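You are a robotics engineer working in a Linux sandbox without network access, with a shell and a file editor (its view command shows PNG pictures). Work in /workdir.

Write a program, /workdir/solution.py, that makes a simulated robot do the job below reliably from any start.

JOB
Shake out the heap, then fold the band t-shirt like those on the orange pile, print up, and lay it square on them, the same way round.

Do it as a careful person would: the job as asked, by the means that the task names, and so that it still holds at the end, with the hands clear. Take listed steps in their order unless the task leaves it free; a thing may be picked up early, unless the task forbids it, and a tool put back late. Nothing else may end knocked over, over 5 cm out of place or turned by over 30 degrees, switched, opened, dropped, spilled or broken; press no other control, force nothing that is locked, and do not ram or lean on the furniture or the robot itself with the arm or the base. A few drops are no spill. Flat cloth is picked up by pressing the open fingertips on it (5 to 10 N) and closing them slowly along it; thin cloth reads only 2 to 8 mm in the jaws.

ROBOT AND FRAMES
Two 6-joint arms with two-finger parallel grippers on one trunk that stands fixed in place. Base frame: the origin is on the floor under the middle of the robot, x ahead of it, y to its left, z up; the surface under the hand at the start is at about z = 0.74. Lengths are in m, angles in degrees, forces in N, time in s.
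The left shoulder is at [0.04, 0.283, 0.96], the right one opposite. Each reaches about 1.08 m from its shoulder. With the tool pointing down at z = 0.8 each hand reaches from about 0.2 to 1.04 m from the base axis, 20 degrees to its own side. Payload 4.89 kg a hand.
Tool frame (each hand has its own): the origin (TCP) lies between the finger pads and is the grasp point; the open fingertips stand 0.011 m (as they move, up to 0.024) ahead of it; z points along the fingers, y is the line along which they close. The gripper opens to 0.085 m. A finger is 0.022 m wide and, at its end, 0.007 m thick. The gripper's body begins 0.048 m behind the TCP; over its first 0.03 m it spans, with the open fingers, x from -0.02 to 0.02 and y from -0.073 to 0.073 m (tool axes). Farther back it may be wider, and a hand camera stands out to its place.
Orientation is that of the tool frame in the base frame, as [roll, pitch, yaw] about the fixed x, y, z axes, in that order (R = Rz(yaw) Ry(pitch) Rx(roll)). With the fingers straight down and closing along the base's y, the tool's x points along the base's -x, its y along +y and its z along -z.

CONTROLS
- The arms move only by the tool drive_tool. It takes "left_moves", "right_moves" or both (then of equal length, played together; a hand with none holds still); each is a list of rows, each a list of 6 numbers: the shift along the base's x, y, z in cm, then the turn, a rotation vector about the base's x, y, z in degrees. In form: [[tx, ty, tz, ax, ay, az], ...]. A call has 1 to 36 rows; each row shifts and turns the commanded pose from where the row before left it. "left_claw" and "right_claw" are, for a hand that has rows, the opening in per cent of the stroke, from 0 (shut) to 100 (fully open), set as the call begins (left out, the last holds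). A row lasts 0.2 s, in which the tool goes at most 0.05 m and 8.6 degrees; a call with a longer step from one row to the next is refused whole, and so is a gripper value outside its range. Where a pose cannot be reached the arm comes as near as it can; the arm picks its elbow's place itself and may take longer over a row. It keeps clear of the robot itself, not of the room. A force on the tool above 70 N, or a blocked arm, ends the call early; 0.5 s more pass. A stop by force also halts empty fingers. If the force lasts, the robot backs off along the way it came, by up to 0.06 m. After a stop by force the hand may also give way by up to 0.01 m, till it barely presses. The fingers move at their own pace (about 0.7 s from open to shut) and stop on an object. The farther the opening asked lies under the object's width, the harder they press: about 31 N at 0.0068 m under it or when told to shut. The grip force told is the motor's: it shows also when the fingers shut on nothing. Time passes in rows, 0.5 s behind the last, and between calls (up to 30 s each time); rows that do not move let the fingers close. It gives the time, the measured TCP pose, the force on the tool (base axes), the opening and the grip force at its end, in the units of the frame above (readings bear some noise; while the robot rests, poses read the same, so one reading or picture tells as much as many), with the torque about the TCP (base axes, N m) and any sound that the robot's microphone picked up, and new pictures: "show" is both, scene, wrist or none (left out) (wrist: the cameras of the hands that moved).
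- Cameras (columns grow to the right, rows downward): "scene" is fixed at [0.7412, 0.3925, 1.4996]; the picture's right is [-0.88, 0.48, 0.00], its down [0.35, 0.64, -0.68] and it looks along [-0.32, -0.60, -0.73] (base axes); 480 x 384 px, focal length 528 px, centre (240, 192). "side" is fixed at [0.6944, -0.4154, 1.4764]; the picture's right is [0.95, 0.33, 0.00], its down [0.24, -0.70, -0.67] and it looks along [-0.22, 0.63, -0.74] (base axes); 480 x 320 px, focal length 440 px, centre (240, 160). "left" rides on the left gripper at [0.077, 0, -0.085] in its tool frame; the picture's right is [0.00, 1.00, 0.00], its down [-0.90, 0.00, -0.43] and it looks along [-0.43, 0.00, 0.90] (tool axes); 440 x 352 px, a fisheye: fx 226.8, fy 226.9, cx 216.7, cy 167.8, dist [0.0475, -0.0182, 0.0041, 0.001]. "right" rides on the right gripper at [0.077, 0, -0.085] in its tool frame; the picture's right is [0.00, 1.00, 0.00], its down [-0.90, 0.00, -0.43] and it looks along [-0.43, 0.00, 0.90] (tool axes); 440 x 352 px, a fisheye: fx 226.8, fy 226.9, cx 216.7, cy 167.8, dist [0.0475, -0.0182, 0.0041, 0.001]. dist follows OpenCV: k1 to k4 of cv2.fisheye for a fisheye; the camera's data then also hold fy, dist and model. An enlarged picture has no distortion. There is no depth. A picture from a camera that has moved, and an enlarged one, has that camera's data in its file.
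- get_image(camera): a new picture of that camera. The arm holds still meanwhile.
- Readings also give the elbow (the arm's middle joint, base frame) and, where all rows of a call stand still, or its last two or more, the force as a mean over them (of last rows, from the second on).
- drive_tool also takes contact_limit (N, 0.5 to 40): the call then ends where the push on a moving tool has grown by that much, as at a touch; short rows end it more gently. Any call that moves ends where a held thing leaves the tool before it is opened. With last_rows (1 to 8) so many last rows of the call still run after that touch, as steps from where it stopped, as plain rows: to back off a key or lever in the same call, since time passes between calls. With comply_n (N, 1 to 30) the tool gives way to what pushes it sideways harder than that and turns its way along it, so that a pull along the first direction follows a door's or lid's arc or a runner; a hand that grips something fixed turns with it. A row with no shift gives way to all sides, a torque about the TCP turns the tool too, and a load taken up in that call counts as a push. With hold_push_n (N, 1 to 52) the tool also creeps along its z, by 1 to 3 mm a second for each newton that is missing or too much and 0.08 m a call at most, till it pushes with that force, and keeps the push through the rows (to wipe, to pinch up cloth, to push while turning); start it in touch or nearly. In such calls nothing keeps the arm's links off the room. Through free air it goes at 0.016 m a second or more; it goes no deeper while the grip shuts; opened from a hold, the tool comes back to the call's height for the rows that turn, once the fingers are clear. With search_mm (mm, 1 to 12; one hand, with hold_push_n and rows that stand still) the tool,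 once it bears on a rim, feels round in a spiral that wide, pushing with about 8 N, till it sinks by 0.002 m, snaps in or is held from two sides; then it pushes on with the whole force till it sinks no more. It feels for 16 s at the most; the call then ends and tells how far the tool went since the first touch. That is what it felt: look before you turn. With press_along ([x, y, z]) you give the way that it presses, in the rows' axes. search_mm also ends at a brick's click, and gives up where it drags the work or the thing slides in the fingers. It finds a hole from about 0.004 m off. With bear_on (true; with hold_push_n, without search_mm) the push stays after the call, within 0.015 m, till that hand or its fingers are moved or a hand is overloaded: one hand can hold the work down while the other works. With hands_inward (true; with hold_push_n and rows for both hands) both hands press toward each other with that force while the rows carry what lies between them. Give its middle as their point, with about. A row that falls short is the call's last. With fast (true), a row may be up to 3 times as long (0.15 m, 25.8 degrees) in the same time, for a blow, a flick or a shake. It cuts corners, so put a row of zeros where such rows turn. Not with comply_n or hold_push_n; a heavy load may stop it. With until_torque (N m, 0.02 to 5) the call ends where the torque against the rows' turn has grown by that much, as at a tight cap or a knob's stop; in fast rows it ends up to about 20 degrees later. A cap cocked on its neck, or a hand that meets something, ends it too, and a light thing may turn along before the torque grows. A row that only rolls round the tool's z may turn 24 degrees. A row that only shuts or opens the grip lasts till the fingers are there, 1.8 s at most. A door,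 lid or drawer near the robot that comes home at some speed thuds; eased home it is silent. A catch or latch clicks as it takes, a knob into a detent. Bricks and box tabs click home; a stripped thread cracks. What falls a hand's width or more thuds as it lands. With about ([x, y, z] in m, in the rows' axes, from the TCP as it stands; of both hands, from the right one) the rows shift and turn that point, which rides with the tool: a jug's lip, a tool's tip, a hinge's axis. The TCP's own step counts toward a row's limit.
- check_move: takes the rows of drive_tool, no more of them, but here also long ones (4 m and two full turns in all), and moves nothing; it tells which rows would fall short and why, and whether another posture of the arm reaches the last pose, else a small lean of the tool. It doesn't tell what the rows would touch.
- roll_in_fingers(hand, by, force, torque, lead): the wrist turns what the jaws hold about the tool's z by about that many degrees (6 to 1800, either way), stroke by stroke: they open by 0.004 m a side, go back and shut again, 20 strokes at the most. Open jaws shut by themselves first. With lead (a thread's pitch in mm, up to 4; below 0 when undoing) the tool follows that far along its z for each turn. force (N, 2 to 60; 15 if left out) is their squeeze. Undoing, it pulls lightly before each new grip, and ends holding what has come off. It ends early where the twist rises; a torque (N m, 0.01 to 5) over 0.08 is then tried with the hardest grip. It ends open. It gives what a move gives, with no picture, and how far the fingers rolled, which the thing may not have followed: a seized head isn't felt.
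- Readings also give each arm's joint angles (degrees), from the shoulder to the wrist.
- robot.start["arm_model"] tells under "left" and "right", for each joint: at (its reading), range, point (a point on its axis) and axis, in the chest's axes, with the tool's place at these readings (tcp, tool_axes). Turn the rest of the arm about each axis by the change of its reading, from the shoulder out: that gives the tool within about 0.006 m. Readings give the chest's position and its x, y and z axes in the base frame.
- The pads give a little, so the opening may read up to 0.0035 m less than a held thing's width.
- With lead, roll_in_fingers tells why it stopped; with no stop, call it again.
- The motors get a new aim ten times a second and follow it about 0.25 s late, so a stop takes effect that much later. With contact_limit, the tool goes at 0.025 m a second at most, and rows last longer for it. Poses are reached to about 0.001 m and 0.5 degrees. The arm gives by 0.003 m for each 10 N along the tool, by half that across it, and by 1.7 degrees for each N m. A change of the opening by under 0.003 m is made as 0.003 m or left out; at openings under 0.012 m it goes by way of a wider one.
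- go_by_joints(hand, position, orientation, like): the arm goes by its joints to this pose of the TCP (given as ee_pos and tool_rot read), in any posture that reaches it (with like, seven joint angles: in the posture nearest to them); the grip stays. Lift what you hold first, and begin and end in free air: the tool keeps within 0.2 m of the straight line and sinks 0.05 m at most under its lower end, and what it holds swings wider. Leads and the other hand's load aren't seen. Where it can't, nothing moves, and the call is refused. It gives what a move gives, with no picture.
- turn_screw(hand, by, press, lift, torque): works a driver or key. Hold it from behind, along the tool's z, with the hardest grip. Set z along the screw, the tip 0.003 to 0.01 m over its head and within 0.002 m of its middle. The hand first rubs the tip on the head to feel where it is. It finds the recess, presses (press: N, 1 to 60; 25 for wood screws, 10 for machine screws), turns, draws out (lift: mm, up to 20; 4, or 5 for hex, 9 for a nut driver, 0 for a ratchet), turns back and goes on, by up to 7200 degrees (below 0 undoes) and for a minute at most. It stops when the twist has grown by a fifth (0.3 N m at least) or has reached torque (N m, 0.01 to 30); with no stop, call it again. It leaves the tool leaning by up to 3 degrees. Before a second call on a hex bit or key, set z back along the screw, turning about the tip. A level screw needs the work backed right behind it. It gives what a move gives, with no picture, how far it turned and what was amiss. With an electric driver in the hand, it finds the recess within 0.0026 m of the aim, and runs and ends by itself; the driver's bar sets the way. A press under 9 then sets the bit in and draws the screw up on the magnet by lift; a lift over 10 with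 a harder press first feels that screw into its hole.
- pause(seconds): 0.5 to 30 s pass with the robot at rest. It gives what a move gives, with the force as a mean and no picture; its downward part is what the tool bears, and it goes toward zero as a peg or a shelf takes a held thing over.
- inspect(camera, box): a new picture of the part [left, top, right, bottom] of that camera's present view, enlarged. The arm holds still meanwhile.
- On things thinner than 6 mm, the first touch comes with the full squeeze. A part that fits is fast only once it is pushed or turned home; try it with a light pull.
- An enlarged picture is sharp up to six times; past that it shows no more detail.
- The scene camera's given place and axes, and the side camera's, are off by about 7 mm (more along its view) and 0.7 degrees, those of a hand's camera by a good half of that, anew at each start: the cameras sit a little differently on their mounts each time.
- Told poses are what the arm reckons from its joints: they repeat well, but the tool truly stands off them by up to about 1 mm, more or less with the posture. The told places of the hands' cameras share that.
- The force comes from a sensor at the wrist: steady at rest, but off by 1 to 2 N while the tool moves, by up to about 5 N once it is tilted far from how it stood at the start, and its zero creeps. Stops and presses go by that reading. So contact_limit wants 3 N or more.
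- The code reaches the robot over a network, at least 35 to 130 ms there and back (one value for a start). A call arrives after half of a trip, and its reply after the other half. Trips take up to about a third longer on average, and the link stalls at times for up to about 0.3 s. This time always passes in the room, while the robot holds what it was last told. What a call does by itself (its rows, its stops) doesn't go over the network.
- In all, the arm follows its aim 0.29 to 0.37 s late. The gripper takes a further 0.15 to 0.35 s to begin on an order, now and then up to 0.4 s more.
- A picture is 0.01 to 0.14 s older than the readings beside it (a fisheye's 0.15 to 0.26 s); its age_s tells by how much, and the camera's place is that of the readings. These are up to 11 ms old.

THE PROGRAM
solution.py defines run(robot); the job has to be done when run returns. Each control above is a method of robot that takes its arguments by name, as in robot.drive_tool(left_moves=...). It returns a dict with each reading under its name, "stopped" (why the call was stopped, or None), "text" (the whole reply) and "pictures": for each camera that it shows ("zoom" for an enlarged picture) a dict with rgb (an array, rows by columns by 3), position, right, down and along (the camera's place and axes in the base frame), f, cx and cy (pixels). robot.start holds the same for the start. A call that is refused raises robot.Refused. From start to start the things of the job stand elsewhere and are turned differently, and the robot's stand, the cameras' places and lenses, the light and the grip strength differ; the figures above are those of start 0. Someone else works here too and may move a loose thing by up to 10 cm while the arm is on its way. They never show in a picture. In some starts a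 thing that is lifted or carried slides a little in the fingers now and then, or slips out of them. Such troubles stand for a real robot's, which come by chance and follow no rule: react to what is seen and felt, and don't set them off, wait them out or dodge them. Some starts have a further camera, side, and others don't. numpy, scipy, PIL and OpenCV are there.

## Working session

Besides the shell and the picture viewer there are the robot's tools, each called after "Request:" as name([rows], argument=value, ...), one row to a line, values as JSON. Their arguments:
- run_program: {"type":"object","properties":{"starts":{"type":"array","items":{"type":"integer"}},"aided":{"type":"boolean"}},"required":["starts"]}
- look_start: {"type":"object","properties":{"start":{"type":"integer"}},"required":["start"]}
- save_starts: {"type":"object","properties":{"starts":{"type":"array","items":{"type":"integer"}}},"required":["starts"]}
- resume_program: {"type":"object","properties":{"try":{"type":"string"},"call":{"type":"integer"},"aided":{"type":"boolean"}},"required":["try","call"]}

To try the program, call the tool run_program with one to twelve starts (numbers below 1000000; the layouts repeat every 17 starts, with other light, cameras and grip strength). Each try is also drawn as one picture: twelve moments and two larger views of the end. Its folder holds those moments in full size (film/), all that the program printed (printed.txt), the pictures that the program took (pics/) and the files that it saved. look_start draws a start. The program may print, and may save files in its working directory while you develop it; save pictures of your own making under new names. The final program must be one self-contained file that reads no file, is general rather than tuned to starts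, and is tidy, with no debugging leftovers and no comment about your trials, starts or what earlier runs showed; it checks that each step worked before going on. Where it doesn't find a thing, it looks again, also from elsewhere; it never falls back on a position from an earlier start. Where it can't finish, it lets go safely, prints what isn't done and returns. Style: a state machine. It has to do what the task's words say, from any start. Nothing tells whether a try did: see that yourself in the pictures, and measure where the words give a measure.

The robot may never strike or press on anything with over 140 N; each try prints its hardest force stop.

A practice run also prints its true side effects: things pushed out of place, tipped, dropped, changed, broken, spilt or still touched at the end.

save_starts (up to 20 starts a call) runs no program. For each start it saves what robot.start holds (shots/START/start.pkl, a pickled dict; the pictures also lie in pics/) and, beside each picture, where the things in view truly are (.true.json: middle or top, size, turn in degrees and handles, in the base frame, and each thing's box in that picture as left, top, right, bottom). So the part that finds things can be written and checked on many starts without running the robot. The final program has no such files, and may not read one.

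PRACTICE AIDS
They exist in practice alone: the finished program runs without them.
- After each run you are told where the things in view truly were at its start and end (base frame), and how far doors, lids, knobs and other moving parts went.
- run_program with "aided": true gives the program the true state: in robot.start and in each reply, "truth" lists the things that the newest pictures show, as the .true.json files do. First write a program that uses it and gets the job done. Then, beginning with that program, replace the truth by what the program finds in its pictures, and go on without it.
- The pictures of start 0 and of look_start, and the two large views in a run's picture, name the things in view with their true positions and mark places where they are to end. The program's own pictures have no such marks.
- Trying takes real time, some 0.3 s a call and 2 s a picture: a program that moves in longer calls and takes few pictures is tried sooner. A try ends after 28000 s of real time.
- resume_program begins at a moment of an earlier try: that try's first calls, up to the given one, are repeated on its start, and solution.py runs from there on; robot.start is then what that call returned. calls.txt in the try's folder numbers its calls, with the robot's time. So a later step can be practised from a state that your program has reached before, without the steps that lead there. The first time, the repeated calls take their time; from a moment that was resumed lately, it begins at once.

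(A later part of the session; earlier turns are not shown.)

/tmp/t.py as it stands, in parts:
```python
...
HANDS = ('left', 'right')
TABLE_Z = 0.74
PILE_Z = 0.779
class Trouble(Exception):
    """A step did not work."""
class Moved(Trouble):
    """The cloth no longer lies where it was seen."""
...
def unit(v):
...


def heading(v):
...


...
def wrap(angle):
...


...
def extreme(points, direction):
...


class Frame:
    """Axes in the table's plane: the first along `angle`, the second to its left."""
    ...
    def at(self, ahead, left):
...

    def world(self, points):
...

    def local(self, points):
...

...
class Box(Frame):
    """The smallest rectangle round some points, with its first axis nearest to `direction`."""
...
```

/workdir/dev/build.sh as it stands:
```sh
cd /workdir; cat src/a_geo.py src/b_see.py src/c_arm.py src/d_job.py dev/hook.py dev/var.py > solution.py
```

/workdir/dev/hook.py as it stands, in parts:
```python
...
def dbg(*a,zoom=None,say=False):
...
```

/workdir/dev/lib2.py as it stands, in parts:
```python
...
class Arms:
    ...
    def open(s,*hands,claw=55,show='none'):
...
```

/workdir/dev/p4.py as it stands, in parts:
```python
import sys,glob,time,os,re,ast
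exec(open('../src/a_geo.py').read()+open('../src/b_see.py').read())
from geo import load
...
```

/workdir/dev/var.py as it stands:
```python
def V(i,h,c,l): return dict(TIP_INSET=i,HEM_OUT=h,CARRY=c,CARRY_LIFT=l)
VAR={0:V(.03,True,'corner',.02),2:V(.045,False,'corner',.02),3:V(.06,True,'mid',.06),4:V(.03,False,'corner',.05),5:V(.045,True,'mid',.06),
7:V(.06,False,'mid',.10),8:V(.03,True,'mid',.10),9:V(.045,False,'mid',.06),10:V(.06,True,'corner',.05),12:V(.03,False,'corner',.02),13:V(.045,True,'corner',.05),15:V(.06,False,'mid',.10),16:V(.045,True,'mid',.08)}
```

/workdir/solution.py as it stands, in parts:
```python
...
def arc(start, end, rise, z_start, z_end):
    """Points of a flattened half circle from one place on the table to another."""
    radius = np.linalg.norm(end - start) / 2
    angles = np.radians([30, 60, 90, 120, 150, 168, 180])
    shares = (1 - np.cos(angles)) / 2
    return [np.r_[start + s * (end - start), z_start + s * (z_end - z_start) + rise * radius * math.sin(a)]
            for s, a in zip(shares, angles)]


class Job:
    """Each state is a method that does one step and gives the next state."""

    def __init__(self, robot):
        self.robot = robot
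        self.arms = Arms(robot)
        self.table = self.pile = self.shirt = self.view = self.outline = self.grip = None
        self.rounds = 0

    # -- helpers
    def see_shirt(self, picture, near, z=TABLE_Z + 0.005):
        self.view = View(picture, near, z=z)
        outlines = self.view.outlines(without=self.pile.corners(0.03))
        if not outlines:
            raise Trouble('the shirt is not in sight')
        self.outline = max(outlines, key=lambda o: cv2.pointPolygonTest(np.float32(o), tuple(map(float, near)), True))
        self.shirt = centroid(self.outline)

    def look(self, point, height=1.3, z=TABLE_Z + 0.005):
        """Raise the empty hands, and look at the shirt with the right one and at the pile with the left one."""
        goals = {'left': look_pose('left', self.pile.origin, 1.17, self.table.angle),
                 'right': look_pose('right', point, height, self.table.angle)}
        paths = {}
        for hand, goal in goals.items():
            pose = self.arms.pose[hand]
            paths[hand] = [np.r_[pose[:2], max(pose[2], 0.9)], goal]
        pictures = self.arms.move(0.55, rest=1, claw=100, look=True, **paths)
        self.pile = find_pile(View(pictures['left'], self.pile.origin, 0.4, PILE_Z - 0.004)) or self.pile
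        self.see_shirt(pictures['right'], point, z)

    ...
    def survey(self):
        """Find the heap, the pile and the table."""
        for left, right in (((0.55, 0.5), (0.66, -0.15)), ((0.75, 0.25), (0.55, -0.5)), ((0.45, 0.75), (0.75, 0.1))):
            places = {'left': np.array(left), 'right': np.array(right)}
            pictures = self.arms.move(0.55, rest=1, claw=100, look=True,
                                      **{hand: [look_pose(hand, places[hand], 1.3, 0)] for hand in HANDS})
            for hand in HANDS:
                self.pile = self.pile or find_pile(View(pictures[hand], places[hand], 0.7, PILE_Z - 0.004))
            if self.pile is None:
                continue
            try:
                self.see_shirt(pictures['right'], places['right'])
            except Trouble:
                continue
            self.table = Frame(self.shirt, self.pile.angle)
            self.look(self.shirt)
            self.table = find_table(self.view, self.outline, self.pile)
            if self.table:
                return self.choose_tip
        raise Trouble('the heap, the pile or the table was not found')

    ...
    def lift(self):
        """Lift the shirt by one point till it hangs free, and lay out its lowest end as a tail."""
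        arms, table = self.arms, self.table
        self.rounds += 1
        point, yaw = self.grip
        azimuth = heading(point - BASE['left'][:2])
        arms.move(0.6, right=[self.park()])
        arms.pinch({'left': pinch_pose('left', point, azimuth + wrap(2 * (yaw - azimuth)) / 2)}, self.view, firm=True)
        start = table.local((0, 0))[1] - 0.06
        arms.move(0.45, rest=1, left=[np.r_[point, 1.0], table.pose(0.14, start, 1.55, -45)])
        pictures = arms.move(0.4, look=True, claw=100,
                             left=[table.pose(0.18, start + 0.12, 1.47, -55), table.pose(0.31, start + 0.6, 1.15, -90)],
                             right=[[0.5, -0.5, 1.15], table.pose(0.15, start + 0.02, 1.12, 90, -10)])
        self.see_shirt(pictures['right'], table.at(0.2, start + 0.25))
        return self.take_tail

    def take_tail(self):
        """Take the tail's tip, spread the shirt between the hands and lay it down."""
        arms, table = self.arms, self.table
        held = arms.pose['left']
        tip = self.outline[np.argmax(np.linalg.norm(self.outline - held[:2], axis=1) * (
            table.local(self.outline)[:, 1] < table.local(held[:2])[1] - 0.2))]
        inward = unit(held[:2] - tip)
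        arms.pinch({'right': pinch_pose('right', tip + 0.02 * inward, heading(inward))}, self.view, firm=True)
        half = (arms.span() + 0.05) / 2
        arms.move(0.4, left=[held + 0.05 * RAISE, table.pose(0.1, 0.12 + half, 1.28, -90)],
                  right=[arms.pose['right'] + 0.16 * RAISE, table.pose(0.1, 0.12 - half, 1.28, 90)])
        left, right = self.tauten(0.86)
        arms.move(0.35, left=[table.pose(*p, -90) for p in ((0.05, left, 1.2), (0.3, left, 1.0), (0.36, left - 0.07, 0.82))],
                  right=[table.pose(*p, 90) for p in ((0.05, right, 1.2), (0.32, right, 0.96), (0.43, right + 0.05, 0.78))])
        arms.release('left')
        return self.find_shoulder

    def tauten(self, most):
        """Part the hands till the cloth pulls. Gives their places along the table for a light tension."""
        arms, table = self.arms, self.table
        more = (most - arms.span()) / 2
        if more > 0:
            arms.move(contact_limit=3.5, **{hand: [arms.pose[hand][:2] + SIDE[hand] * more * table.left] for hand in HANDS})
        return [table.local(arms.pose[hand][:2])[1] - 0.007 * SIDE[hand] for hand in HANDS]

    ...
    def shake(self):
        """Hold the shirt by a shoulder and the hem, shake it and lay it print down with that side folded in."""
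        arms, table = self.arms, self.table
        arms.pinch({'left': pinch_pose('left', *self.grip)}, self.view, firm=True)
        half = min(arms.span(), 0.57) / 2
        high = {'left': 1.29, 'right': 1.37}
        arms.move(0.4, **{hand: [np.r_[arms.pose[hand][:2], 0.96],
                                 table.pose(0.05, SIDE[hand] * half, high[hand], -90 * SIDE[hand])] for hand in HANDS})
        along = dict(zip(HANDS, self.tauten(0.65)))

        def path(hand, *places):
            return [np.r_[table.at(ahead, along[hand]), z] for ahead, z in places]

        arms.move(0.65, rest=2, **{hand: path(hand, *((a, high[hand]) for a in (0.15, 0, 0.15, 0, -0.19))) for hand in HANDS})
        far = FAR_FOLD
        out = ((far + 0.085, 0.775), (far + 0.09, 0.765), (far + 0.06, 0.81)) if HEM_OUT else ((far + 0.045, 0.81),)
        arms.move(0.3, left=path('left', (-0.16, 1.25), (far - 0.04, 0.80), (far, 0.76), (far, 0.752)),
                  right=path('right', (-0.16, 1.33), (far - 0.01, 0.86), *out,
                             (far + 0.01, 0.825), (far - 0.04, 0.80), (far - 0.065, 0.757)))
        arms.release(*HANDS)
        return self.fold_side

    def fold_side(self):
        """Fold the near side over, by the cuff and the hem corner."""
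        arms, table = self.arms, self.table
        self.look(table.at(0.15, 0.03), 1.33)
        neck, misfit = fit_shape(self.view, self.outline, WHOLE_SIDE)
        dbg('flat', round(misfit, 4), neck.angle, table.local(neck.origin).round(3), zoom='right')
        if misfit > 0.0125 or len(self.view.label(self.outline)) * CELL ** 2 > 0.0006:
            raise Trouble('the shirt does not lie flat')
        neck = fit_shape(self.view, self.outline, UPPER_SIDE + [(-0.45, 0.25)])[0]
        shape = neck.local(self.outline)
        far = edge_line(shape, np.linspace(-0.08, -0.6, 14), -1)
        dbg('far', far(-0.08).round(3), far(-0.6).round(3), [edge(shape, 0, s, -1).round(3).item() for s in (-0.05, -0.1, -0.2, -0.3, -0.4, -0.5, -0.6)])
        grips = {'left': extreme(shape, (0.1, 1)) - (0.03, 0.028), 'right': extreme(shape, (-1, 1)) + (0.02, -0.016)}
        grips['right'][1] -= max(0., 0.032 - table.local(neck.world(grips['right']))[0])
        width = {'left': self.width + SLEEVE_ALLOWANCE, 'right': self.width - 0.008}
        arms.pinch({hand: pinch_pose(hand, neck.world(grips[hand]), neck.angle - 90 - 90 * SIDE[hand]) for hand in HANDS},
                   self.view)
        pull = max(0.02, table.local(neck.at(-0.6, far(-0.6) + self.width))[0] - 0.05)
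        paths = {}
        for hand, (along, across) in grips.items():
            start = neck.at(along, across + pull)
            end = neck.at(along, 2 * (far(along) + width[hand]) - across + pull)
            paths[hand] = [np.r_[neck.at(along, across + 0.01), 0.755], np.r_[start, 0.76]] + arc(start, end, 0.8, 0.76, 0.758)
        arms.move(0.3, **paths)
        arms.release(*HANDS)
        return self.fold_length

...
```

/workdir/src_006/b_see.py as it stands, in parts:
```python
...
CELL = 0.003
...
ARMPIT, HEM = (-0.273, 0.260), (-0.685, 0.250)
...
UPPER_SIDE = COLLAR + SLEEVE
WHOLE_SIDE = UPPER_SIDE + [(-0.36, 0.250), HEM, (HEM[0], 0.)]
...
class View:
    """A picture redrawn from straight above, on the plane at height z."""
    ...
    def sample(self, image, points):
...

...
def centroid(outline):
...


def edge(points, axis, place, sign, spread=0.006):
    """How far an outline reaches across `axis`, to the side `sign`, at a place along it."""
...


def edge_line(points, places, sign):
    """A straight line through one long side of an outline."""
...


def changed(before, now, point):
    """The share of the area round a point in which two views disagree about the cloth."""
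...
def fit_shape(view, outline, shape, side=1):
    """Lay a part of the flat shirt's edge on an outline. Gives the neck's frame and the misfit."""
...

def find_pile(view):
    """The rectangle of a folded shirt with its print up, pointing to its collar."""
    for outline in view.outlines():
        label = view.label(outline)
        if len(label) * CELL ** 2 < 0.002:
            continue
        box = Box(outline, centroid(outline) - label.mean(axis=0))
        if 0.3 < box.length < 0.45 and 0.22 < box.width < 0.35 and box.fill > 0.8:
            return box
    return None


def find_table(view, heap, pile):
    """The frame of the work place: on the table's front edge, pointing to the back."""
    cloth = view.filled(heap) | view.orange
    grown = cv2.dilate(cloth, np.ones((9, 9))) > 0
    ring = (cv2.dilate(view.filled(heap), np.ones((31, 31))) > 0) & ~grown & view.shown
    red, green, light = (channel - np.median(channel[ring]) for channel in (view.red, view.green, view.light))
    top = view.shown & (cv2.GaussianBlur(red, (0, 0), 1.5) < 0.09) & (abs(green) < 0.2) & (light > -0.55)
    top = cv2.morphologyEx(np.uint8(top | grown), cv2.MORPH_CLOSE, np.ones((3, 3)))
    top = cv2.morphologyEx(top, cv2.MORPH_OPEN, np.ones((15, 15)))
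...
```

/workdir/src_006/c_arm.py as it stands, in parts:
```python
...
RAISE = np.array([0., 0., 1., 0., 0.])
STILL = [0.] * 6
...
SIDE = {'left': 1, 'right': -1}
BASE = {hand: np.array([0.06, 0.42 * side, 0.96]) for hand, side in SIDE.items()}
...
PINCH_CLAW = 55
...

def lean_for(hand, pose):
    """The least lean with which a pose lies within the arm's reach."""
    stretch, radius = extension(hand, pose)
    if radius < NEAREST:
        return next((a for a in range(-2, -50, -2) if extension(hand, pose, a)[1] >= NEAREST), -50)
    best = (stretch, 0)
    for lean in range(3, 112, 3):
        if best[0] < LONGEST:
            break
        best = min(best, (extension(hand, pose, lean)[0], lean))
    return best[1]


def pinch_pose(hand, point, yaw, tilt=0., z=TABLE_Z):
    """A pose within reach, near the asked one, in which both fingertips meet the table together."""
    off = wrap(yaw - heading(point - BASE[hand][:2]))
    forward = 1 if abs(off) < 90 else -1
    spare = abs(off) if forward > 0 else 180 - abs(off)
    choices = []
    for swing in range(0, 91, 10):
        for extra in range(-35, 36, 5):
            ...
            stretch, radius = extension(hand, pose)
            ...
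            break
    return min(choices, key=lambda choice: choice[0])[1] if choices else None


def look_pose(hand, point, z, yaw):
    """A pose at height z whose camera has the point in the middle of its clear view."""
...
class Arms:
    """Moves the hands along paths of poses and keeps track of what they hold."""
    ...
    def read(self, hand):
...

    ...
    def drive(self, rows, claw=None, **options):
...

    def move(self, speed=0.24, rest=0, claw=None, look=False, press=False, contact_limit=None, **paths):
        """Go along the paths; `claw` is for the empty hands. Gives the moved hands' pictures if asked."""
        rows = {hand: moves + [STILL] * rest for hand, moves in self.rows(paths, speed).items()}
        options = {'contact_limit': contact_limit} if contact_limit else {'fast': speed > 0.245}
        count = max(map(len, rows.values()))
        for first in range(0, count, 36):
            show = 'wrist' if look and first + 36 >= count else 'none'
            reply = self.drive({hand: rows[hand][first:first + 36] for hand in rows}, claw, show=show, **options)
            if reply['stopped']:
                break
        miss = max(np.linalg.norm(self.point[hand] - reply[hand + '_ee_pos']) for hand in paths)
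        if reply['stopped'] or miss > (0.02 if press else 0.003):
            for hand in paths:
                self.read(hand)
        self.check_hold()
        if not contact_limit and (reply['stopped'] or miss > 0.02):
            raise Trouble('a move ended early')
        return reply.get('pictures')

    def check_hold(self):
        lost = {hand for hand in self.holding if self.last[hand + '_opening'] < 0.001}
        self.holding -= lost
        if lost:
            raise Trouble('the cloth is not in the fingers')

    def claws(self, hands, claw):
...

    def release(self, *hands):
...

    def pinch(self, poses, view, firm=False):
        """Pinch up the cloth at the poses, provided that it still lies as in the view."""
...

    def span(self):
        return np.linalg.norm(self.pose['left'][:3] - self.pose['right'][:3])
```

```bash
cd /workdir; python - <<'E'
import re
p='src/c_arm.py'; s=open(p).read()
a=s.index("    def move(self"); b=s.index("    def check_hold")
s=s[:a]+'''    def move(self, speed=0.24, rest=0, claw=None, look=False, press=False, contact_limit=None, **paths):
        """Go along the paths; `claw` is for the empty hands. Gives the moved hands' pictures if asked."""
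        rows = {hand: moves + [STILL] * rest for hand, moves in self.rows(paths, speed).items()}
        goals = {hand: [self.pose[hand].copy()] for hand in paths}
        options = {'contact_limit': contact_limit} if contact_limit else {'fast': speed > 0.245}
        count = max(map(len, rows.values()))
        for first in range(0, count, 36):
            show = 'wrist' if look and first + 36 >= count else 'none'
            reply = self.drive({hand: rows[hand][first:first + 36] for hand in rows}, claw, show=show, **options)
            if reply['stopped']:
                break
        miss = max(np.linalg.norm(self.point[hand] - reply[hand + '_ee_pos']) for hand in paths)
        if reply['stopped'] or miss > (0.02 if press else 0.003):
            for hand in paths:
                self.read(hand)
        self.check_hold()
        if contact_limit or not (reply['stopped'] or miss > 0.02):
            return reply.get('pictures')
        if speed > 0.245 and not self.holding & set(paths):
            return self.move(0.2, 1, claw, look, **goals)
        raise Trouble('a move ended early')

'''+s[b:]
a=s.index("    def pinch(self"); b=s.index("    def span")
s=s[:a]+'''    def pinch(self, poses, view, middle, firm=False):
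        """Pinch up the cloth at the poses, provided that it still lies as in the view.

        A hand that comes up empty tries again a little nearer to the cloth's middle.
        """
        pictures = self.move(0.55, claw=PINCH_CLAW, look=True,
                             **{hand: [pose + 0.07 * RAISE] for hand, pose in poses.items()})
        if min(changed(view, View(pictures[hand], pose, 0.07), pose[:2]) for hand, pose in poses.items()) > 0.25:
            raise Moved('the cloth was moved')
        for hand in poses:
            self.read(hand)
        empty = dict(poses)
        for _ in range(3):
            self.move(press=True, **{hand: [pose + h * RAISE for h in (0.02, 0.005, 0)] for hand, pose in empty.items()})
            self.claws(empty, 0)
            weak = [hand for hand in empty if self.gripped(hand) and self.last[hand + '_finger_force'] < 8]
            if firm and weak:
                self.move(press=True, **{hand: [empty[hand] + 0.003 * RAISE] for hand in weak})
                self.claws(weak, 17)
                self.claws(weak, 0)
            self.holding |= {hand for hand in empty if self.gripped(hand)}
            empty = {hand: pose for hand, pose in empty.items() if hand not in self.holding}
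            if not empty:
                return
            self.move(rest=2, claw=PINCH_CLAW, **{hand: [pose + 0.03 * RAISE] for hand, pose in empty.items()})
            empty = {hand: pose + np.r_[0.008 * unit(middle - pose[:2]), -0.001, 0, 0] for hand, pose in empty.items()}
        raise Trouble('the cloth could not be pinched up')

'''+s[b:]
s=s.replace('''    def check_hold(self):
        lost = {hand for hand in self.holding if self.last[hand + '_opening'] < 0.001}
''','''    def gripped(self, hand):
        return self.last[hand + '_opening'] >= 0.001

    def check_hold(self):
        lost = {hand for hand in self.holding if not self.gripped(hand)}
''')
s=s.replace('''    return min(choices, key=lambda choice: choice[0])[1] if choices else None
''','''    if not choices:
        raise Trouble('the cloth is out of reach')
    return min(choices, key=lambda choice: choice[0])[1]
''')
s=s.replace('''def lean_for(''','''def distance(hand, point):
    return np.linalg.norm(point[..., :2] - BASE[hand][:2], axis=-1)


def lean_for(''')
open(p,'w').write(s)

p='src/b_see.py'; s=open(p).read()
a=s.index("def find_pile"); b=s.index("def find_table")
s=s[:a]+'''def find_pile(view, near, without=None):
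    """The rectangle of the folded shirts nearest to a place, pointing to their collar."""
    boxes = []
    for outline in view.outlines(without):
        label = view.label(outline)
        if len(label) * CELL ** 2 > 0.002:
            boxes.append(Box(outline, centroid(outline) - label.mean(axis=0)))
    boxes = [box for box in boxes if 0.3 < box.length < 0.42 and 0.23 < box.width < 0.33 and box.fill > 0.8]
    return min(boxes, key=lambda box: np.linalg.norm(box.origin - near), default=None)


'''+s[b:]
open(p,'w').write(s)
E
cat > src/d_job.py <<'E'
# ---------------------------------------------------------------- the job

TIP_INSET = 0.045
SHOULDER_GRIP = 0.163
FAR_FOLD = 0.41
LONG_ALLOWANCE = 0.006
SLEEVE_ALLOWANCE = 0.012
CUFF_TIP = True
ROLL = 0.09
LAY_SPEED = 0.2
TABLE_FRONT = -0.25
PARK = np.array([0.45, -0.62, 1.12, 0., 0.])


def arc(start, end, rise, z_start, z_end):
    """Points of a flattened half circle from one place on the table to another."""
    radius = np.linalg.norm(end - start) / 2
    angles = np.radians([30, 60, 90, 120, 150, 168, 180])
    shares = (1 - np.cos(angles)) / 2
    return [np.r_[start + s * (end - start), z_start + s * (z_end - z_start) + rise * radius * math.sin(a)]
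            for s, a in zip(shares, angles)]


def shortening(height):
    """How much nearer the ends of the cloth come along the table when one of them is dragged at a height."""
    return 1.05 * height ** 1.55


class Job:
    """Each state is a method that does one step and gives the next state."""

    width = 0.278
    length = 0.358

    def __init__(self, robot):
        self.robot = robot
        self.arms = Arms(robot)
        self.table = self.work = self.pile = self.pack = None
        self.picture = self.view = self.outline = self.shirt = self.grip = None
        self.pushes = []
        self.rounds = 0

    # -- helpers

    def see_shirt(self, picture, near, z=TABLE_Z + 0.005):
        self.picture, self.view = picture, View(picture, near, z=z)
        outlines = self.view.outlines(without=self.pile.corners(0.025))
        if not outlines:
            raise Trouble('the shirt is not in sight')
        self.outline = max(outlines, key=lambda o: cv2.pointPolygonTest(np.float32(o), tuple(map(float, near)), True))
        self.shirt = centroid(self.outline)

    def print_shows(self):
        return len(self.view.label(self.outline)) * CELL ** 2 > 0.0006

    def look(self, point, height=1.3, z=TABLE_Z + 0.005):
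        """Raise the empty hands, and look at the shirt with the right one and at the pile with the left one."""
        goals = {'left': look_pose('left', self.pile.origin, 1.17, self.work.angle),
                 'right': look_pose('right', point, height, self.work.angle)}
        paths = {}
        for hand, goal in goals.items():
            pose = self.arms.pose[hand]
            paths[hand] = [np.r_[pose[:2], max(pose[2], 0.9)], goal]
        pictures = self.arms.move(0.55, rest=1, claw=100, look=True, **paths)
        view = View(pictures['left'], self.pile.origin, 0.4, PILE_Z - 0.004)
        self.pile = find_pile(view, self.pile.origin, self.pack and self.pack.corners(0.015)) or self.pile
        self.see_shirt(pictures['right'], point, z)

    def tauten(self, most):
        """Part the hands till the cloth pulls. Gives their places along the table for a light tension."""
        arms, work = self.arms, self.work
        more = (most - arms.span()) / 2
        if more > 0:
            arms.move(contact_limit=3.5, **{hand: [arms.pose[hand][:2] + SIDE[hand] * more * work.left] for hand in HANDS})
        return [work.local(arms.pose[hand][:2])[1] - 0.007 * SIDE[hand] for hand in HANDS]

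    def pinch_end(self, points, angle, z):
        """Pinch the corners of the cloth's end that faces `angle`, the left hand reaching past the right one."""
        poses = {'left': pinch_pose('left', points['left'], angle - 90, 0, z),
                 'right': pinch_pose('right', points['right'], angle - 60, 25, z)}
        aside = np.r_[0.17 * unit(BASE['right'][:2] - points['right']), 0.14, 0, 0]
        self.arms.move(0.45, claw=PINCH_CLAW, left=[poses['left'] + 0.2 * RAISE], right=[poses['right'] + aside])
        self.arms.pinch(poses, self.view, self.shirt)
        return poses

    def withdraw(self, direction):
        """Let go, and raise the hands a little beyond the edge that they held."""
        arms = self.arms
        arms.release(*HANDS)
        away = np.r_[0.015 * direction, 0, 0, 0]
        arms.move(0.4, **{hand: [arms.pose[hand] + away + h * RAISE for h in (0.02, 0.14)] for hand in HANDS})

    def push_pile(self, shift):
        """Slide the pile along one of its own axes with the open left hand."""
        arms, pile = self.arms, self.pile
        way = unit(pile.world(shift) - pile.origin)
        side = pile.origin - (abs(unit(shift)) @ (pile.length / 2, pile.width / 2) + 0.003) * way
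        yaw, tilt = heading(way), 33
        if way @ unit(pile.origin - BASE['left'][:2]) < 0:
            yaw, tilt = heading(-way), -tilt
        start, end = side - 0.04 * way, side + np.linalg.norm(shift) * way
        arms.move(0.55, claw=100, left=[np.r_[arms.pose['left'][:2], max(arms.pose['left'][2], 0.93)],
                                        np.r_[start, 0.9, yaw, tilt]])
        arms.move(left=[np.r_[start, 0.76], np.r_[start + 0.01 * way, 0.735]])
        arms.move(0.12, left=[np.r_[end, 0.735], np.r_[end - 0.02 * way, 0.74]])
        pile.origin = pile.world(shift)
        arms.move(0.5, left=[np.r_[end - 0.05 * way, 0.92]])

    def return_pile(self):
        while self.pushes:
            self.push_pile(-self.pushes.pop())

    # -- states

    def survey(self):
        """Find the heap, the pile and the table."""
        for left, right in (((0.55, 0.5), (0.66, -0.15)), ((0.75, 0.25), (0.55, -0.5)), ((0.45, 0.75), (0.75, 0.1))):
            places = {'left': np.array(left), 'right': np.array(right)}
            pictures = self.arms.move(0.55, rest=1, claw=100, look=True,
                                      **{hand: [look_pose(hand, places[hand], 1.3, 0)] for hand in HANDS})
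            for hand in HANDS:
                self.pile = self.pile or find_pile(View(pictures[hand], places[hand], 0.7, PILE_Z - 0.004), places[hand])
            if self.pile is None:
                continue
            try:
                self.see_shirt(pictures['right'], places['right'])
            except Trouble:
                continue
            self.work = Frame(self.shirt, self.pile.angle)
            self.look(self.shirt)
            self.table = find_table(self.view, self.outline, self.pile)
            if self.table:
                self.work = self.table
                return self.choose_tip
        raise Trouble('the heap, the pile or the table was not found')

    def assess(self):
        """Look at the shirt, and go on with the step that it is ready for."""
        self.pack = None
        self.look(self.shirt, 1.33)
        box = Box(self.outline, self.work.left)
        dbg('assess', round(box.angle, 1), round(box.length, 3), round(box.width, 3), round(box.fill, 3), self.print_shows(), zoom='right')
        square = abs(box.width - self.width) < 0.06 and box.fill > 0.8
        if self.print_shows():
            if square and abs(box.length - self.length) < 0.07:
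                return self.fetch_pile
        elif square and 0.62 < box.length < 0.75:
            return self.fold_length
        else:
            neck, misfit = fit_shape(self.view, self.outline, WHOLE_SIDE)
            dbg('flat', round(misfit, 4), neck.angle, self.work.local(neck.origin).round(3))
            if misfit < 0.0125 and neck.ahead @ self.work.left > 0.9:
                return self.fold_side
        return self.choose_tip

    def choose_tip(self):
        """Choose where to lift the shirt: at its left shoulder if that can be told, else where it sticks out most."""
        fits = {side: fit_shape(self.view, self.outline, UPPER_SIDE, side) for side in (1, -1)} if self.rounds else {}
        side = min(fits, key=lambda s: fits[s][1], default=None)
        if side and fits[side][1] < 0.008:
            neck = fits[side][0]
            wanted = -1 if self.print_shows() else 1
            point = neck.at(-0.11, 0.25 * side) if side == wanted else neck.at(-0.055, 0.095 * wanted)
            if self.view.sample(self.view.orange, point) and distance('left', point) < 1.02:
                self.grip = point, neck.angle + 90
                return self.lift
        reached = self.outline[distance('left', self.outline) < 1.02]
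        if not len(reached):
            raise Trouble('the shirt is out of reach')
        tip = reached[np.argmax(np.linalg.norm(reached - self.shirt, axis=1))]
        inward = unit(self.shirt - tip)
        self.grip = tip + TIP_INSET * inward, heading(inward)
        return self.lift

    def lift(self):
        """Lift the shirt by one point till it hangs free, and lay out its lowest end as a tail."""
        arms, work = self.arms, self.work
        self.rounds += 1
        point, yaw = self.grip
        azimuth = heading(point - BASE['left'][:2])
        arms.move(0.6, right=[PARK])
        arms.pinch({'left': pinch_pose('left', point, azimuth + wrap(2 * (yaw - azimuth)) / 2)}, self.view, self.shirt, True)
        start = work.local((0, 0))[1] - 0.06
        arms.move(0.45, rest=1, left=[np.r_[point, 1.0], work.pose(0.14, start, 1.55, -45)])
        pictures = arms.move(0.4, look=True, claw=100,
                             left=[work.pose(0.18, start + 0.12, 1.47, -55), work.pose(0.31, start + 0.6, 1.15, -90)],
                             right=[[0.5, -0.5, 1.15], work.pose(0.15, start + 0.02, 1.12, 90, -10)])
        self.see_shirt(pictures['right'], work.at(0.2, start + 0.25))
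        return self.take_tail

    def take_tail(self):
        """Take the tail's tip, spread the shirt between the hands and lay it down."""
        arms, work = self.arms, self.work
        held = arms.pose['left']
        tip = self.outline[np.argmax(np.linalg.norm(self.outline - held[:2], axis=1) * (
            work.local(self.outline)[:, 1] < work.local(held[:2])[1] - 0.2))]
        inward = unit(held[:2] - tip)
        arms.pinch({'right': pinch_pose('right', tip + 0.02 * inward, heading(inward))}, self.view, held[:2], True)
        half = (arms.span() + 0.05) / 2
        arms.move(0.4, left=[held + 0.05 * RAISE, work.pose(0.1, 0.12 + half, 1.28, -90)],
                  right=[arms.pose['right'] + 0.16 * RAISE, work.pose(0.1, 0.12 - half, 1.28, 90)])
        left, right = self.tauten(0.86)
        arms.move(0.35, left=[work.pose(*p, -90) for p in ((0.05, left, 1.2), (0.3, left, 1.0), (0.36, left - 0.07, 0.82))],
                  right=[work.pose(*p, 90) for p in ((0.05, right, 1.2), (0.32, right, 0.96), (0.43, right + 0.05, 0.78))])
        arms.release('left')
        return self.find_shoulder

    def find_shoulder(self):
        """Go on if a shoulder lies free and the hem corner below it is held; else lift the shirt by another point."""
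        arms, work = self.arms, self.work
        point = work.at(0.22, 0.15)
        pictures = arms.move(0.55, rest=1, claw=100, look=True, left=[
            np.r_[arms.pose['left'][:2] + 0.04 * work.left, 0.95], look_pose('left', point, 1.17, work.angle - 20)])
        self.see_shirt(pictures['left'], point)
        fits = {side: fit_shape(self.view, self.outline, UPPER_SIDE, side) for side in (1, -1)}
        side = min(fits, key=lambda s: fits[s][1])
        neck, misfit = fits[side]
        held = arms.pose['right'][:2]
        dbg('diag', side, round(misfit, 4), self.print_shows(), neck.angle, neck.local(held).round(3))
        if misfit < 0.008 and side == 1 and np.linalg.norm(neck.local(held) - HEM) < 0.22:
            reach = edge(neck.local(self.outline), 1, SHOULDER_GRIP, 1)
            self.grip = neck.at(reach - 0.016, SHOULDER_GRIP), wrap(neck.angle + 170)
            return self.shake
        if misfit < 0.006:
            self.grip = neck.at(-0.11, 0.25 * side), neck.angle + 90
        else:
            tip = extreme(self.outline, work.left) if self.rounds % 2 else held
            near = self.outline[abs(np.linalg.norm(self.outline - tip, axis=1) - 0.08) < 0.02]
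            self.grip = (near.mean(axis=0) if len(near) else tip), work.angle + 90
        arms.release('right')
        arms.move(0.5, right=[arms.pose['right'] + 0.15 * RAISE])
        return self.lift

    def shake(self):
        """Hold the shirt by a shoulder and the hem, shake it and lay it print down with that side folded in."""
        arms, work = self.arms, self.work
        arms.pinch({'left': pinch_pose('left', *self.grip)}, self.view, self.shirt, True)
        half = min(arms.span(), 0.57) / 2
        high = {'left': 1.29, 'right': 1.37}
        arms.move(0.4, **{hand: [np.r_[arms.pose[hand][:2], 0.96],
                                 work.pose(0.05, SIDE[hand] * half, high[hand], -90 * SIDE[hand])] for hand in HANDS})
        along = dict(zip(HANDS, self.tauten(0.65)))

        def path(hand, *places):
            return [np.r_[work.at(ahead, along[hand]), z] for ahead, z in places]

        arms.move(0.65, rest=2, **{hand: path(hand, *((a, high[hand]) for a in (0.15, 0, 0.15, 0, -0.19))) for hand in HANDS})
        far = FAR_FOLD
        arms.move(0.3, left=path('left', (-0.16, 1.25), (far - 0.04, 0.80), (far, 0.76), (far, 0.752)),
                  right=path('right', (-0.16, 1.33), (far - 0.01, 0.86), (far + 0.045, 0.81), (far + 0.01, 0.825),
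                             (far - 0.04, 0.80), (far - 0.065, 0.757)))
        arms.release(*HANDS)
        self.shirt = work.at(0.15, 0.03)
        return self.assess

    def fold_side(self):
        """Fold the near side over, by the cuff and the hem corner."""
        arms, work = self.arms, self.work
        neck = fit_shape(self.view, self.outline, UPPER_SIDE + [(-0.45, 0.25)])[0]
        shape = neck.local(self.outline)
        far = edge_line(shape, np.linspace(-0.08, -0.6, 14), -1)
        dbg('far', far(-0.08).round(3), far(-0.6).round(3))
        grips = {'left': extreme(shape, (0.1, 1)) - ((0.008, 0.016) if CUFF_TIP else (0.03, 0.028)),
                 'right': extreme(shape, (-1, 1)) + (0.02, -0.016)}
        grips['right'][1] -= max(0., 0.032 - self.table.local(neck.world(grips['right']))[0])
        width = {'left': self.width + SLEEVE_ALLOWANCE, 'right': self.width - 0.006}
        yaws = {'left': neck.angle - 90 - 90 * (not CUFF_TIP) - 90 * CUFF_TIP, 'right': neck.angle}
        if not CUFF_TIP:
            yaws['left'] = neck.angle - 90
        yaws['right'] = neck.angle - 90 + 90
        arms.pinch({hand: pinch_pose(hand, neck.world(grips[hand]), yaws[hand]) for hand in HANDS}, self.view, self.shirt)
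        pull = max(0.02, work.local(neck.at(-0.6, far(-0.6) + self.width))[0] - 0.05)
        paths = {}
        for hand, (along, across) in grips.items():
            start = neck.at(along, across + pull)
            end = neck.at(along, 2 * (far(along) + width[hand]) - across + pull)
            paths[hand] = [np.r_[neck.at(along, across + 0.01), 0.755], np.r_[start, 0.76]] + arc(start, end, 0.8, 0.76, 0.758)
        arms.move(0.3, **paths)
        arms.release(*HANDS)
        self.shirt = neck.at(-0.34, pull)
        return self.assess

    def fold_length(self):
        """Roll the collar half over the hem half, so that the print comes on top and the sleeves stay inside."""
        arms = self.arms
        self.see_shirt(self.picture, self.shirt, TABLE_Z + 0.01)
        box = Box(self.outline, self.work.left)
        shape = box.local(self.outline)
        top = shape[:, 0].max()
        near, far = (edge_line(shape, np.linspace(top - 0.07, top - 0.62, 14), sign) for sign in (1, -1))
        middle = (near + far) / 2
        strip = Frame(box.at(top, middle(top)), box.angle + math.degrees(middle[1]))
        shape = strip.local(self.outline)
        dbg('widths', [(edge(shape, 0, s, 1) - edge(shape, 0, s, -1)).round(3).item() for s in (-0.06, -0.1, -0.2, -0.3, -0.4, -0.5, -0.6)])
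        starts, ends = {}, {}
        for hand in HANDS:
            across = edge(shape, 0, -0.07, -SIDE[hand]) + 0.024 * SIDE[hand]
            along = edge(shape, 1, across, 1) - 0.014
            starts[hand] = strip.at(along, across)
            ends[hand] = strip.at(2 * (LONG_ALLOWANCE - self.length) - along, across - 0.003 * SIDE[hand])

        # The strip is first drawn along itself, so far that the left hand can finish the fold.
        steps = np.arange(0.04, 0.45, 0.01)
        shift = next((s for s in steps if distance('left', ends['left'] + s * strip.ahead) < 1.02), steps[-1])
        room = max([0.] + [s for s in steps if distance('right', starts['right'] + s * strip.ahead) < 1.04])
        height = next(h for h in np.arange(0.12, 0.6, 0.01) if shortening(h) >= shift - room)
        lead = shift - shortening(height)
        dbg('shift', round(shift, 3), 'lead', round(lead, 3), 'height', round(height, 2), 'strip', strip.origin.round(3), round(strip.angle, 1))
        self.pinch_end(starts, strip.angle, TABLE_Z + 0.001)
        paths = {}
        for hand in HANDS:
            start, end = Frame(starts[hand], strip.angle), Frame(ends[hand] + shift * strip.ahead, strip.angle)
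            paths[hand] = [np.r_[start.at(0, 0), 0.76], np.r_[start.at(0.3 * lead, 0), TABLE_Z + 0.8 * height],
                           np.r_[start.at(lead, 0), TABLE_Z + height], np.r_[start.at(lead - height, 0), TABLE_Z + ROLL],
                           np.r_[end.at(0.2, 0), TABLE_Z + ROLL], np.r_[end.at(0.04, 0), TABLE_Z + 0.05],
                           np.r_[end.at(0, 0), 0.764]]
        arms.move(**paths)
        self.withdraw(-strip.ahead)
        self.shirt = strip.at(shift - 1.5 * self.length, 0)
        return self.assess

    def measure_pack(self):
        self.see_shirt(self.picture, self.shirt, TABLE_Z + 0.018)
        label = self.view.label(self.outline)
        self.pack = pack = Box(self.outline, -self.work.left)
        dbg('pack', round(pack.angle, 1), round(pack.length, 3), round(pack.width, 3), round(pack.fill, 3), pack.local(label).mean(0).round(3), round(len(label) * CELL ** 2, 4))

    def fetch_pile(self):
        """If both hands cannot reach over the pile, slide it nearer."""
        self.measure_pack()
        pile, pack = self.pile, self.pack
        rim = np.vstack([np.linspace(a, b, 20) for a, b in zip(pack.corners(), np.roll(pack.corners(), 1, axis=0))])

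        def cost(shift):
            moved = Frame(pile.world(shift), pile.angle)
            stretch = max(distance(hand, moved.at(pile.length / 2 + 0.03, 0.115 * SIDE[hand])) for hand in HANDS)
            gap = np.max(abs(moved.local(rim)) - (pile.length / 2, pile.width / 2), axis=1).min()
            overhang = TABLE_FRONT + 0.12 - self.table.local(moved.origin)[0]
            blocked = np.any(shift) and (gap < 0.045 or overhang > 0)
            return 100 * blocked + 30 * max(0, stretch - 1.045) + max(0, stretch - 1) + 0.1 * np.count_nonzero(shift) + 0.3 * abs(shift).sum()

        shift = min((np.array([-a, -b]) for a in np.arange(0, 0.2, 0.02) for b in np.arange(0, 0.4, 0.02)), key=cost)
        dbg('pile', pile.origin.round(3), round(pile.angle, 1), round(pile.length, 3), round(pile.width, 3), 'shift', shift.round(2), round(cost(shift), 3))
        for push in np.diag(shift)[::-1]:
            if np.any(push):
                self.arms.move(0.6, right=[PARK])
                self.push_pile(push)
                self.pushes.append(push)
        return self.carry

    def carry(self):
        """Lift the folded shirt by the corners of its fold, and lay it on the pile from the collar's end."""
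        arms = self.arms
        self.look(self.shirt, 1.2)
        self.measure_pack()
        pile, pack = self.pile, self.pack
        dbg('pile', pile.origin.round(3), round(pile.angle, 1), round(pile.length, 3), round(pile.width, 3))
        shape = pack.local(self.outline)
        back = -pack.length / 2
        corners = {}
        for hand in HANDS:
            across = edge(shape, 0, back + 0.04, SIDE[hand]) - 0.03 * SIDE[hand]
            corners[hand] = np.array([edge(shape, 1, across, -1) + 0.014, across])
        points = {hand: pack.world(corners[hand]) for hand in HANDS}
        bar = Frame((points['left'] + points['right']) / 2, heading(points['left'] - points['right']) - 90)
        half = np.linalg.norm(points['left'] - points['right']) / 2
        poses = self.pinch_end(points, wrap(bar.angle + 180), TABLE_Z + 0.003)
        turn = wrap(pile.angle - bar.angle)

        def paths(*places):
            return {hand: [np.r_[Frame(middle, bar.angle + share * turn).at(0, half * SIDE[hand]), z,
                                 poses[hand][3] + share * turn, poses[hand][4] * (1 - share)]
                           for middle, z, share in places] for hand in HANDS}

        far, near = pile.length / 2 + 0.03, back + 0.02
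        above = bar.at(0.1, 0)
        arms.move(0.3, rest=3, look=True, **paths((bar.origin, 0.78, 0), (above, 1.1, 0.1), (above, 1.17, 0.3),
                  ((above + pile.at(far, 0)) / 2, 1.17, 0.7), (pile.at(far, 0), 1.17, 1)))
        dbg('hang', scene=True)
        arms.move(LAY_SPEED, **paths((pile.at(far - 0.02, 0), 1.145, 1), (pile.at(near + 0.05, 0), PILE_Z + 0.065, 1),
                  (pile.at(near, 0), PILE_Z + 0.014, 1)))
        self.withdraw(-pile.ahead)
        return self.tidy

    def tidy(self):
        """Put the pile back in its place, and look at the result."""
        self.arms.move(0.6, right=[PARK])
        self.return_pile()
        pile = self.pile
        pictures = self.arms.move(0.55, rest=1, claw=100, look=True, left=[look_pose('left', pile.origin, 1.17, pile.angle)])
        view = View(pictures['left'], pile.origin, 0.4, PILE_Z + 0.01)
        outline = view.outlines()[0]
        shape = pile.local(outline)
        label = pile.local(view.label(outline))
        dbg('final', shape.min(0).round(3), shape.max(0).round(3), label.mean(0).round(3), round(len(label) * CELL ** 2, 4), pile.origin.round(3), round(pile.angle, 1), zoom='left', say=True)
        return None

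    def recover(self):
        """Set down what is held, put the pile back, and begin again from how the shirt lies."""
        arms, work = self.arms, self.work
        if len(arms.holding) == 1 and arms.pose[min(arms.holding)][2] > 0.9:
            hand, = arms.holding
            other = HANDS[1 - HANDS.index(hand)]
            arms.move(0.5, **{other: [arms.pose[other] + 0.1 * RAISE, [0.45, 0.62 * SIDE[other], 1.2]]})
            arms.move(0.4, **{hand: [np.r_[work.at(0.15, -0.15 * SIDE[hand]), 1.5], np.r_[work.at(0.25, 0.2 * SIDE[hand]), 0.85]]})
        arms.release(*HANDS)
        self.return_pile()
        self.shirt = work.at(0.2, 0.)
        return self.assess


def run(robot):
    job = Job(robot)
    state = job.survey
    troubles = 0
    while state:
        try:
            state = state()
        except Trouble as trouble:
            dbg('TROUBLE', state.__name__, trouble, say=True)
            troubles += 1
            state = job.recover if troubles < 3 else None
        if job.rounds >= 2 and state == job.lift:
            break


E
grep -n "yaws" src/d_job.py; grep -n "pinch_pose(hand, neck.world" src_006/d_job.py
```

```text
267:        yaws = {'left': neck.angle - 90 - 90 * (not CUFF_TIP) - 90 * CUFF_TIP, 'right': neck.angle}
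269:            yaws['left'] = neck.angle - 90
270:        yaws['right'] = neck.angle - 90 + 90
271:        arms.pinch({hand: pinch_pose(hand, neck.world(grips[hand]), yaws[hand]) for hand in HANDS}, self.view, self.shirt)
192:        arms.pinch({hand: pinch_pose(hand, neck.world(grips[hand]), neck.angle - 90 - 90 * SIDE[hand]) for hand in HANDS},
```

```bash
cd /workdir; ls; ls src dev runs | head -100; wc -l src/*.py dev/hook.py dev/var.py; cat src/a_geo.py
```

```text
dev
pics
runs
shots
solution.py
src
src_006
start0
dev:
build.sh
c1.py
clr.py
e1.py
e2.py
e3.py
e4.py
geo.py
hook.py
lib0.py
lib1.py
lib2.py
log.txt
m.py
m0.png
m1.png
m2.png
m4.py
mock.py
mock2.py
mont.py
o.py
o2.py
p1.py
p2.py
p3.py
p4.py
r1.py
sel.py
t1.py
tab.py
top.png
v.png
var.py

runs:
002_start0
003_start2
003_start3
003_start4
003_start6
004_start0
004_start10
004_start12
004_start13
004_start14
004_start15
004_start2
004_start4
004_start5
004_start7
004_start8
004_start9
005_start0
005_start10
005_start12
005_start13
005_start15
005_start2
005_start3
005_start4
005_start5
005_start7
005_start8
005_start9
006_start0
006_start10
006_start12
006_start13
006_start15
006_start2
006_start3
006_start4
006_start5
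006_start7
006_start8
006_start9

src:
a_geo.py
b_see.py
c_arm.py
d_job.py
   84 src/a_geo.py
  180 src/b_see.py
  217 src/c_arm.py
  426 src/d_job.py
   49 dev/hook.py
    3 dev/var.py
  959 total
"""Shake out the t-shirt, fold it like those on the pile and lay it on them."""
import math

import cv2
import numpy as np
from scipy.spatial.transform import Rotation

HANDS = ('left', 'right')
TABLE_Z = 0.74
PILE_Z = 0.779


class Trouble(Exception):
    """A step did not work."""


class Moved(Trouble):
    """The cloth no longer lies where it was seen."""


# ---------------------------------------------------------------- plane geometry

def unit(v):
    v = np.asarray(v, float)
    return v / (np.linalg.norm(v) + 1e-12)


def heading(v):
    return math.degrees(math.atan2(v[1], v[0]))


def toward(angle):
    return np.array([math.cos(math.radians(angle)), math.sin(math.radians(angle))])


def wrap(angle):
    return (angle + 180) % 360 - 180


def left_of(v):
    return np.array([-v[1], v[0]])


def extreme(points, direction):
    return points[np.argmax(points @ np.asarray(direction, float))]


class Frame:
    """Axes in the table's plane: the first along `angle`, the second to its left."""

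    def __init__(self, origin, angle):
        self.origin = np.asarray(origin, float)
        self.angle = angle
        self.ahead = toward(angle)
        self.left = left_of(self.ahead)

    def at(self, ahead, left):
        return self.origin + ahead * self.ahead + left * self.left

    def world(self, points):
        return self.origin + np.asarray(points) @ np.array([self.ahead, self.left])

    def local(self, points):
        return (np.asarray(points) - self.origin) @ np.array([self.ahead, self.left]).T

    def pose(self, ahead, left, z, yaw=0., tilt=0.):
        return np.r_[self.at(ahead, left), z, self.angle + yaw, tilt]


class Box(Frame):
    """The smallest rectangle round some points, with its first axis nearest to `direction`."""

    def __init__(self, points, direction):
        centre, _, angle = cv2.minAreaRect(np.float32(points * 1000))
        angle = max((angle + 90 * k for k in range(4)), key=lambda a: toward(a) @ direction)
        super().__init__(np.array(centre) / 1000, wrap(angle))
        self.length, self.width = np.ptp(self.local(points), axis=0)
        self.fill = cv2.contourArea(np.float32(points)) / (self.length * self.width)

    def corners(self, margin=0.):
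        half = np.array([self.length, self.width]) / 2 + margin
        return self.world(half * [[1, 1], [1, -1], [-1, -1], [-1, 1]])
```

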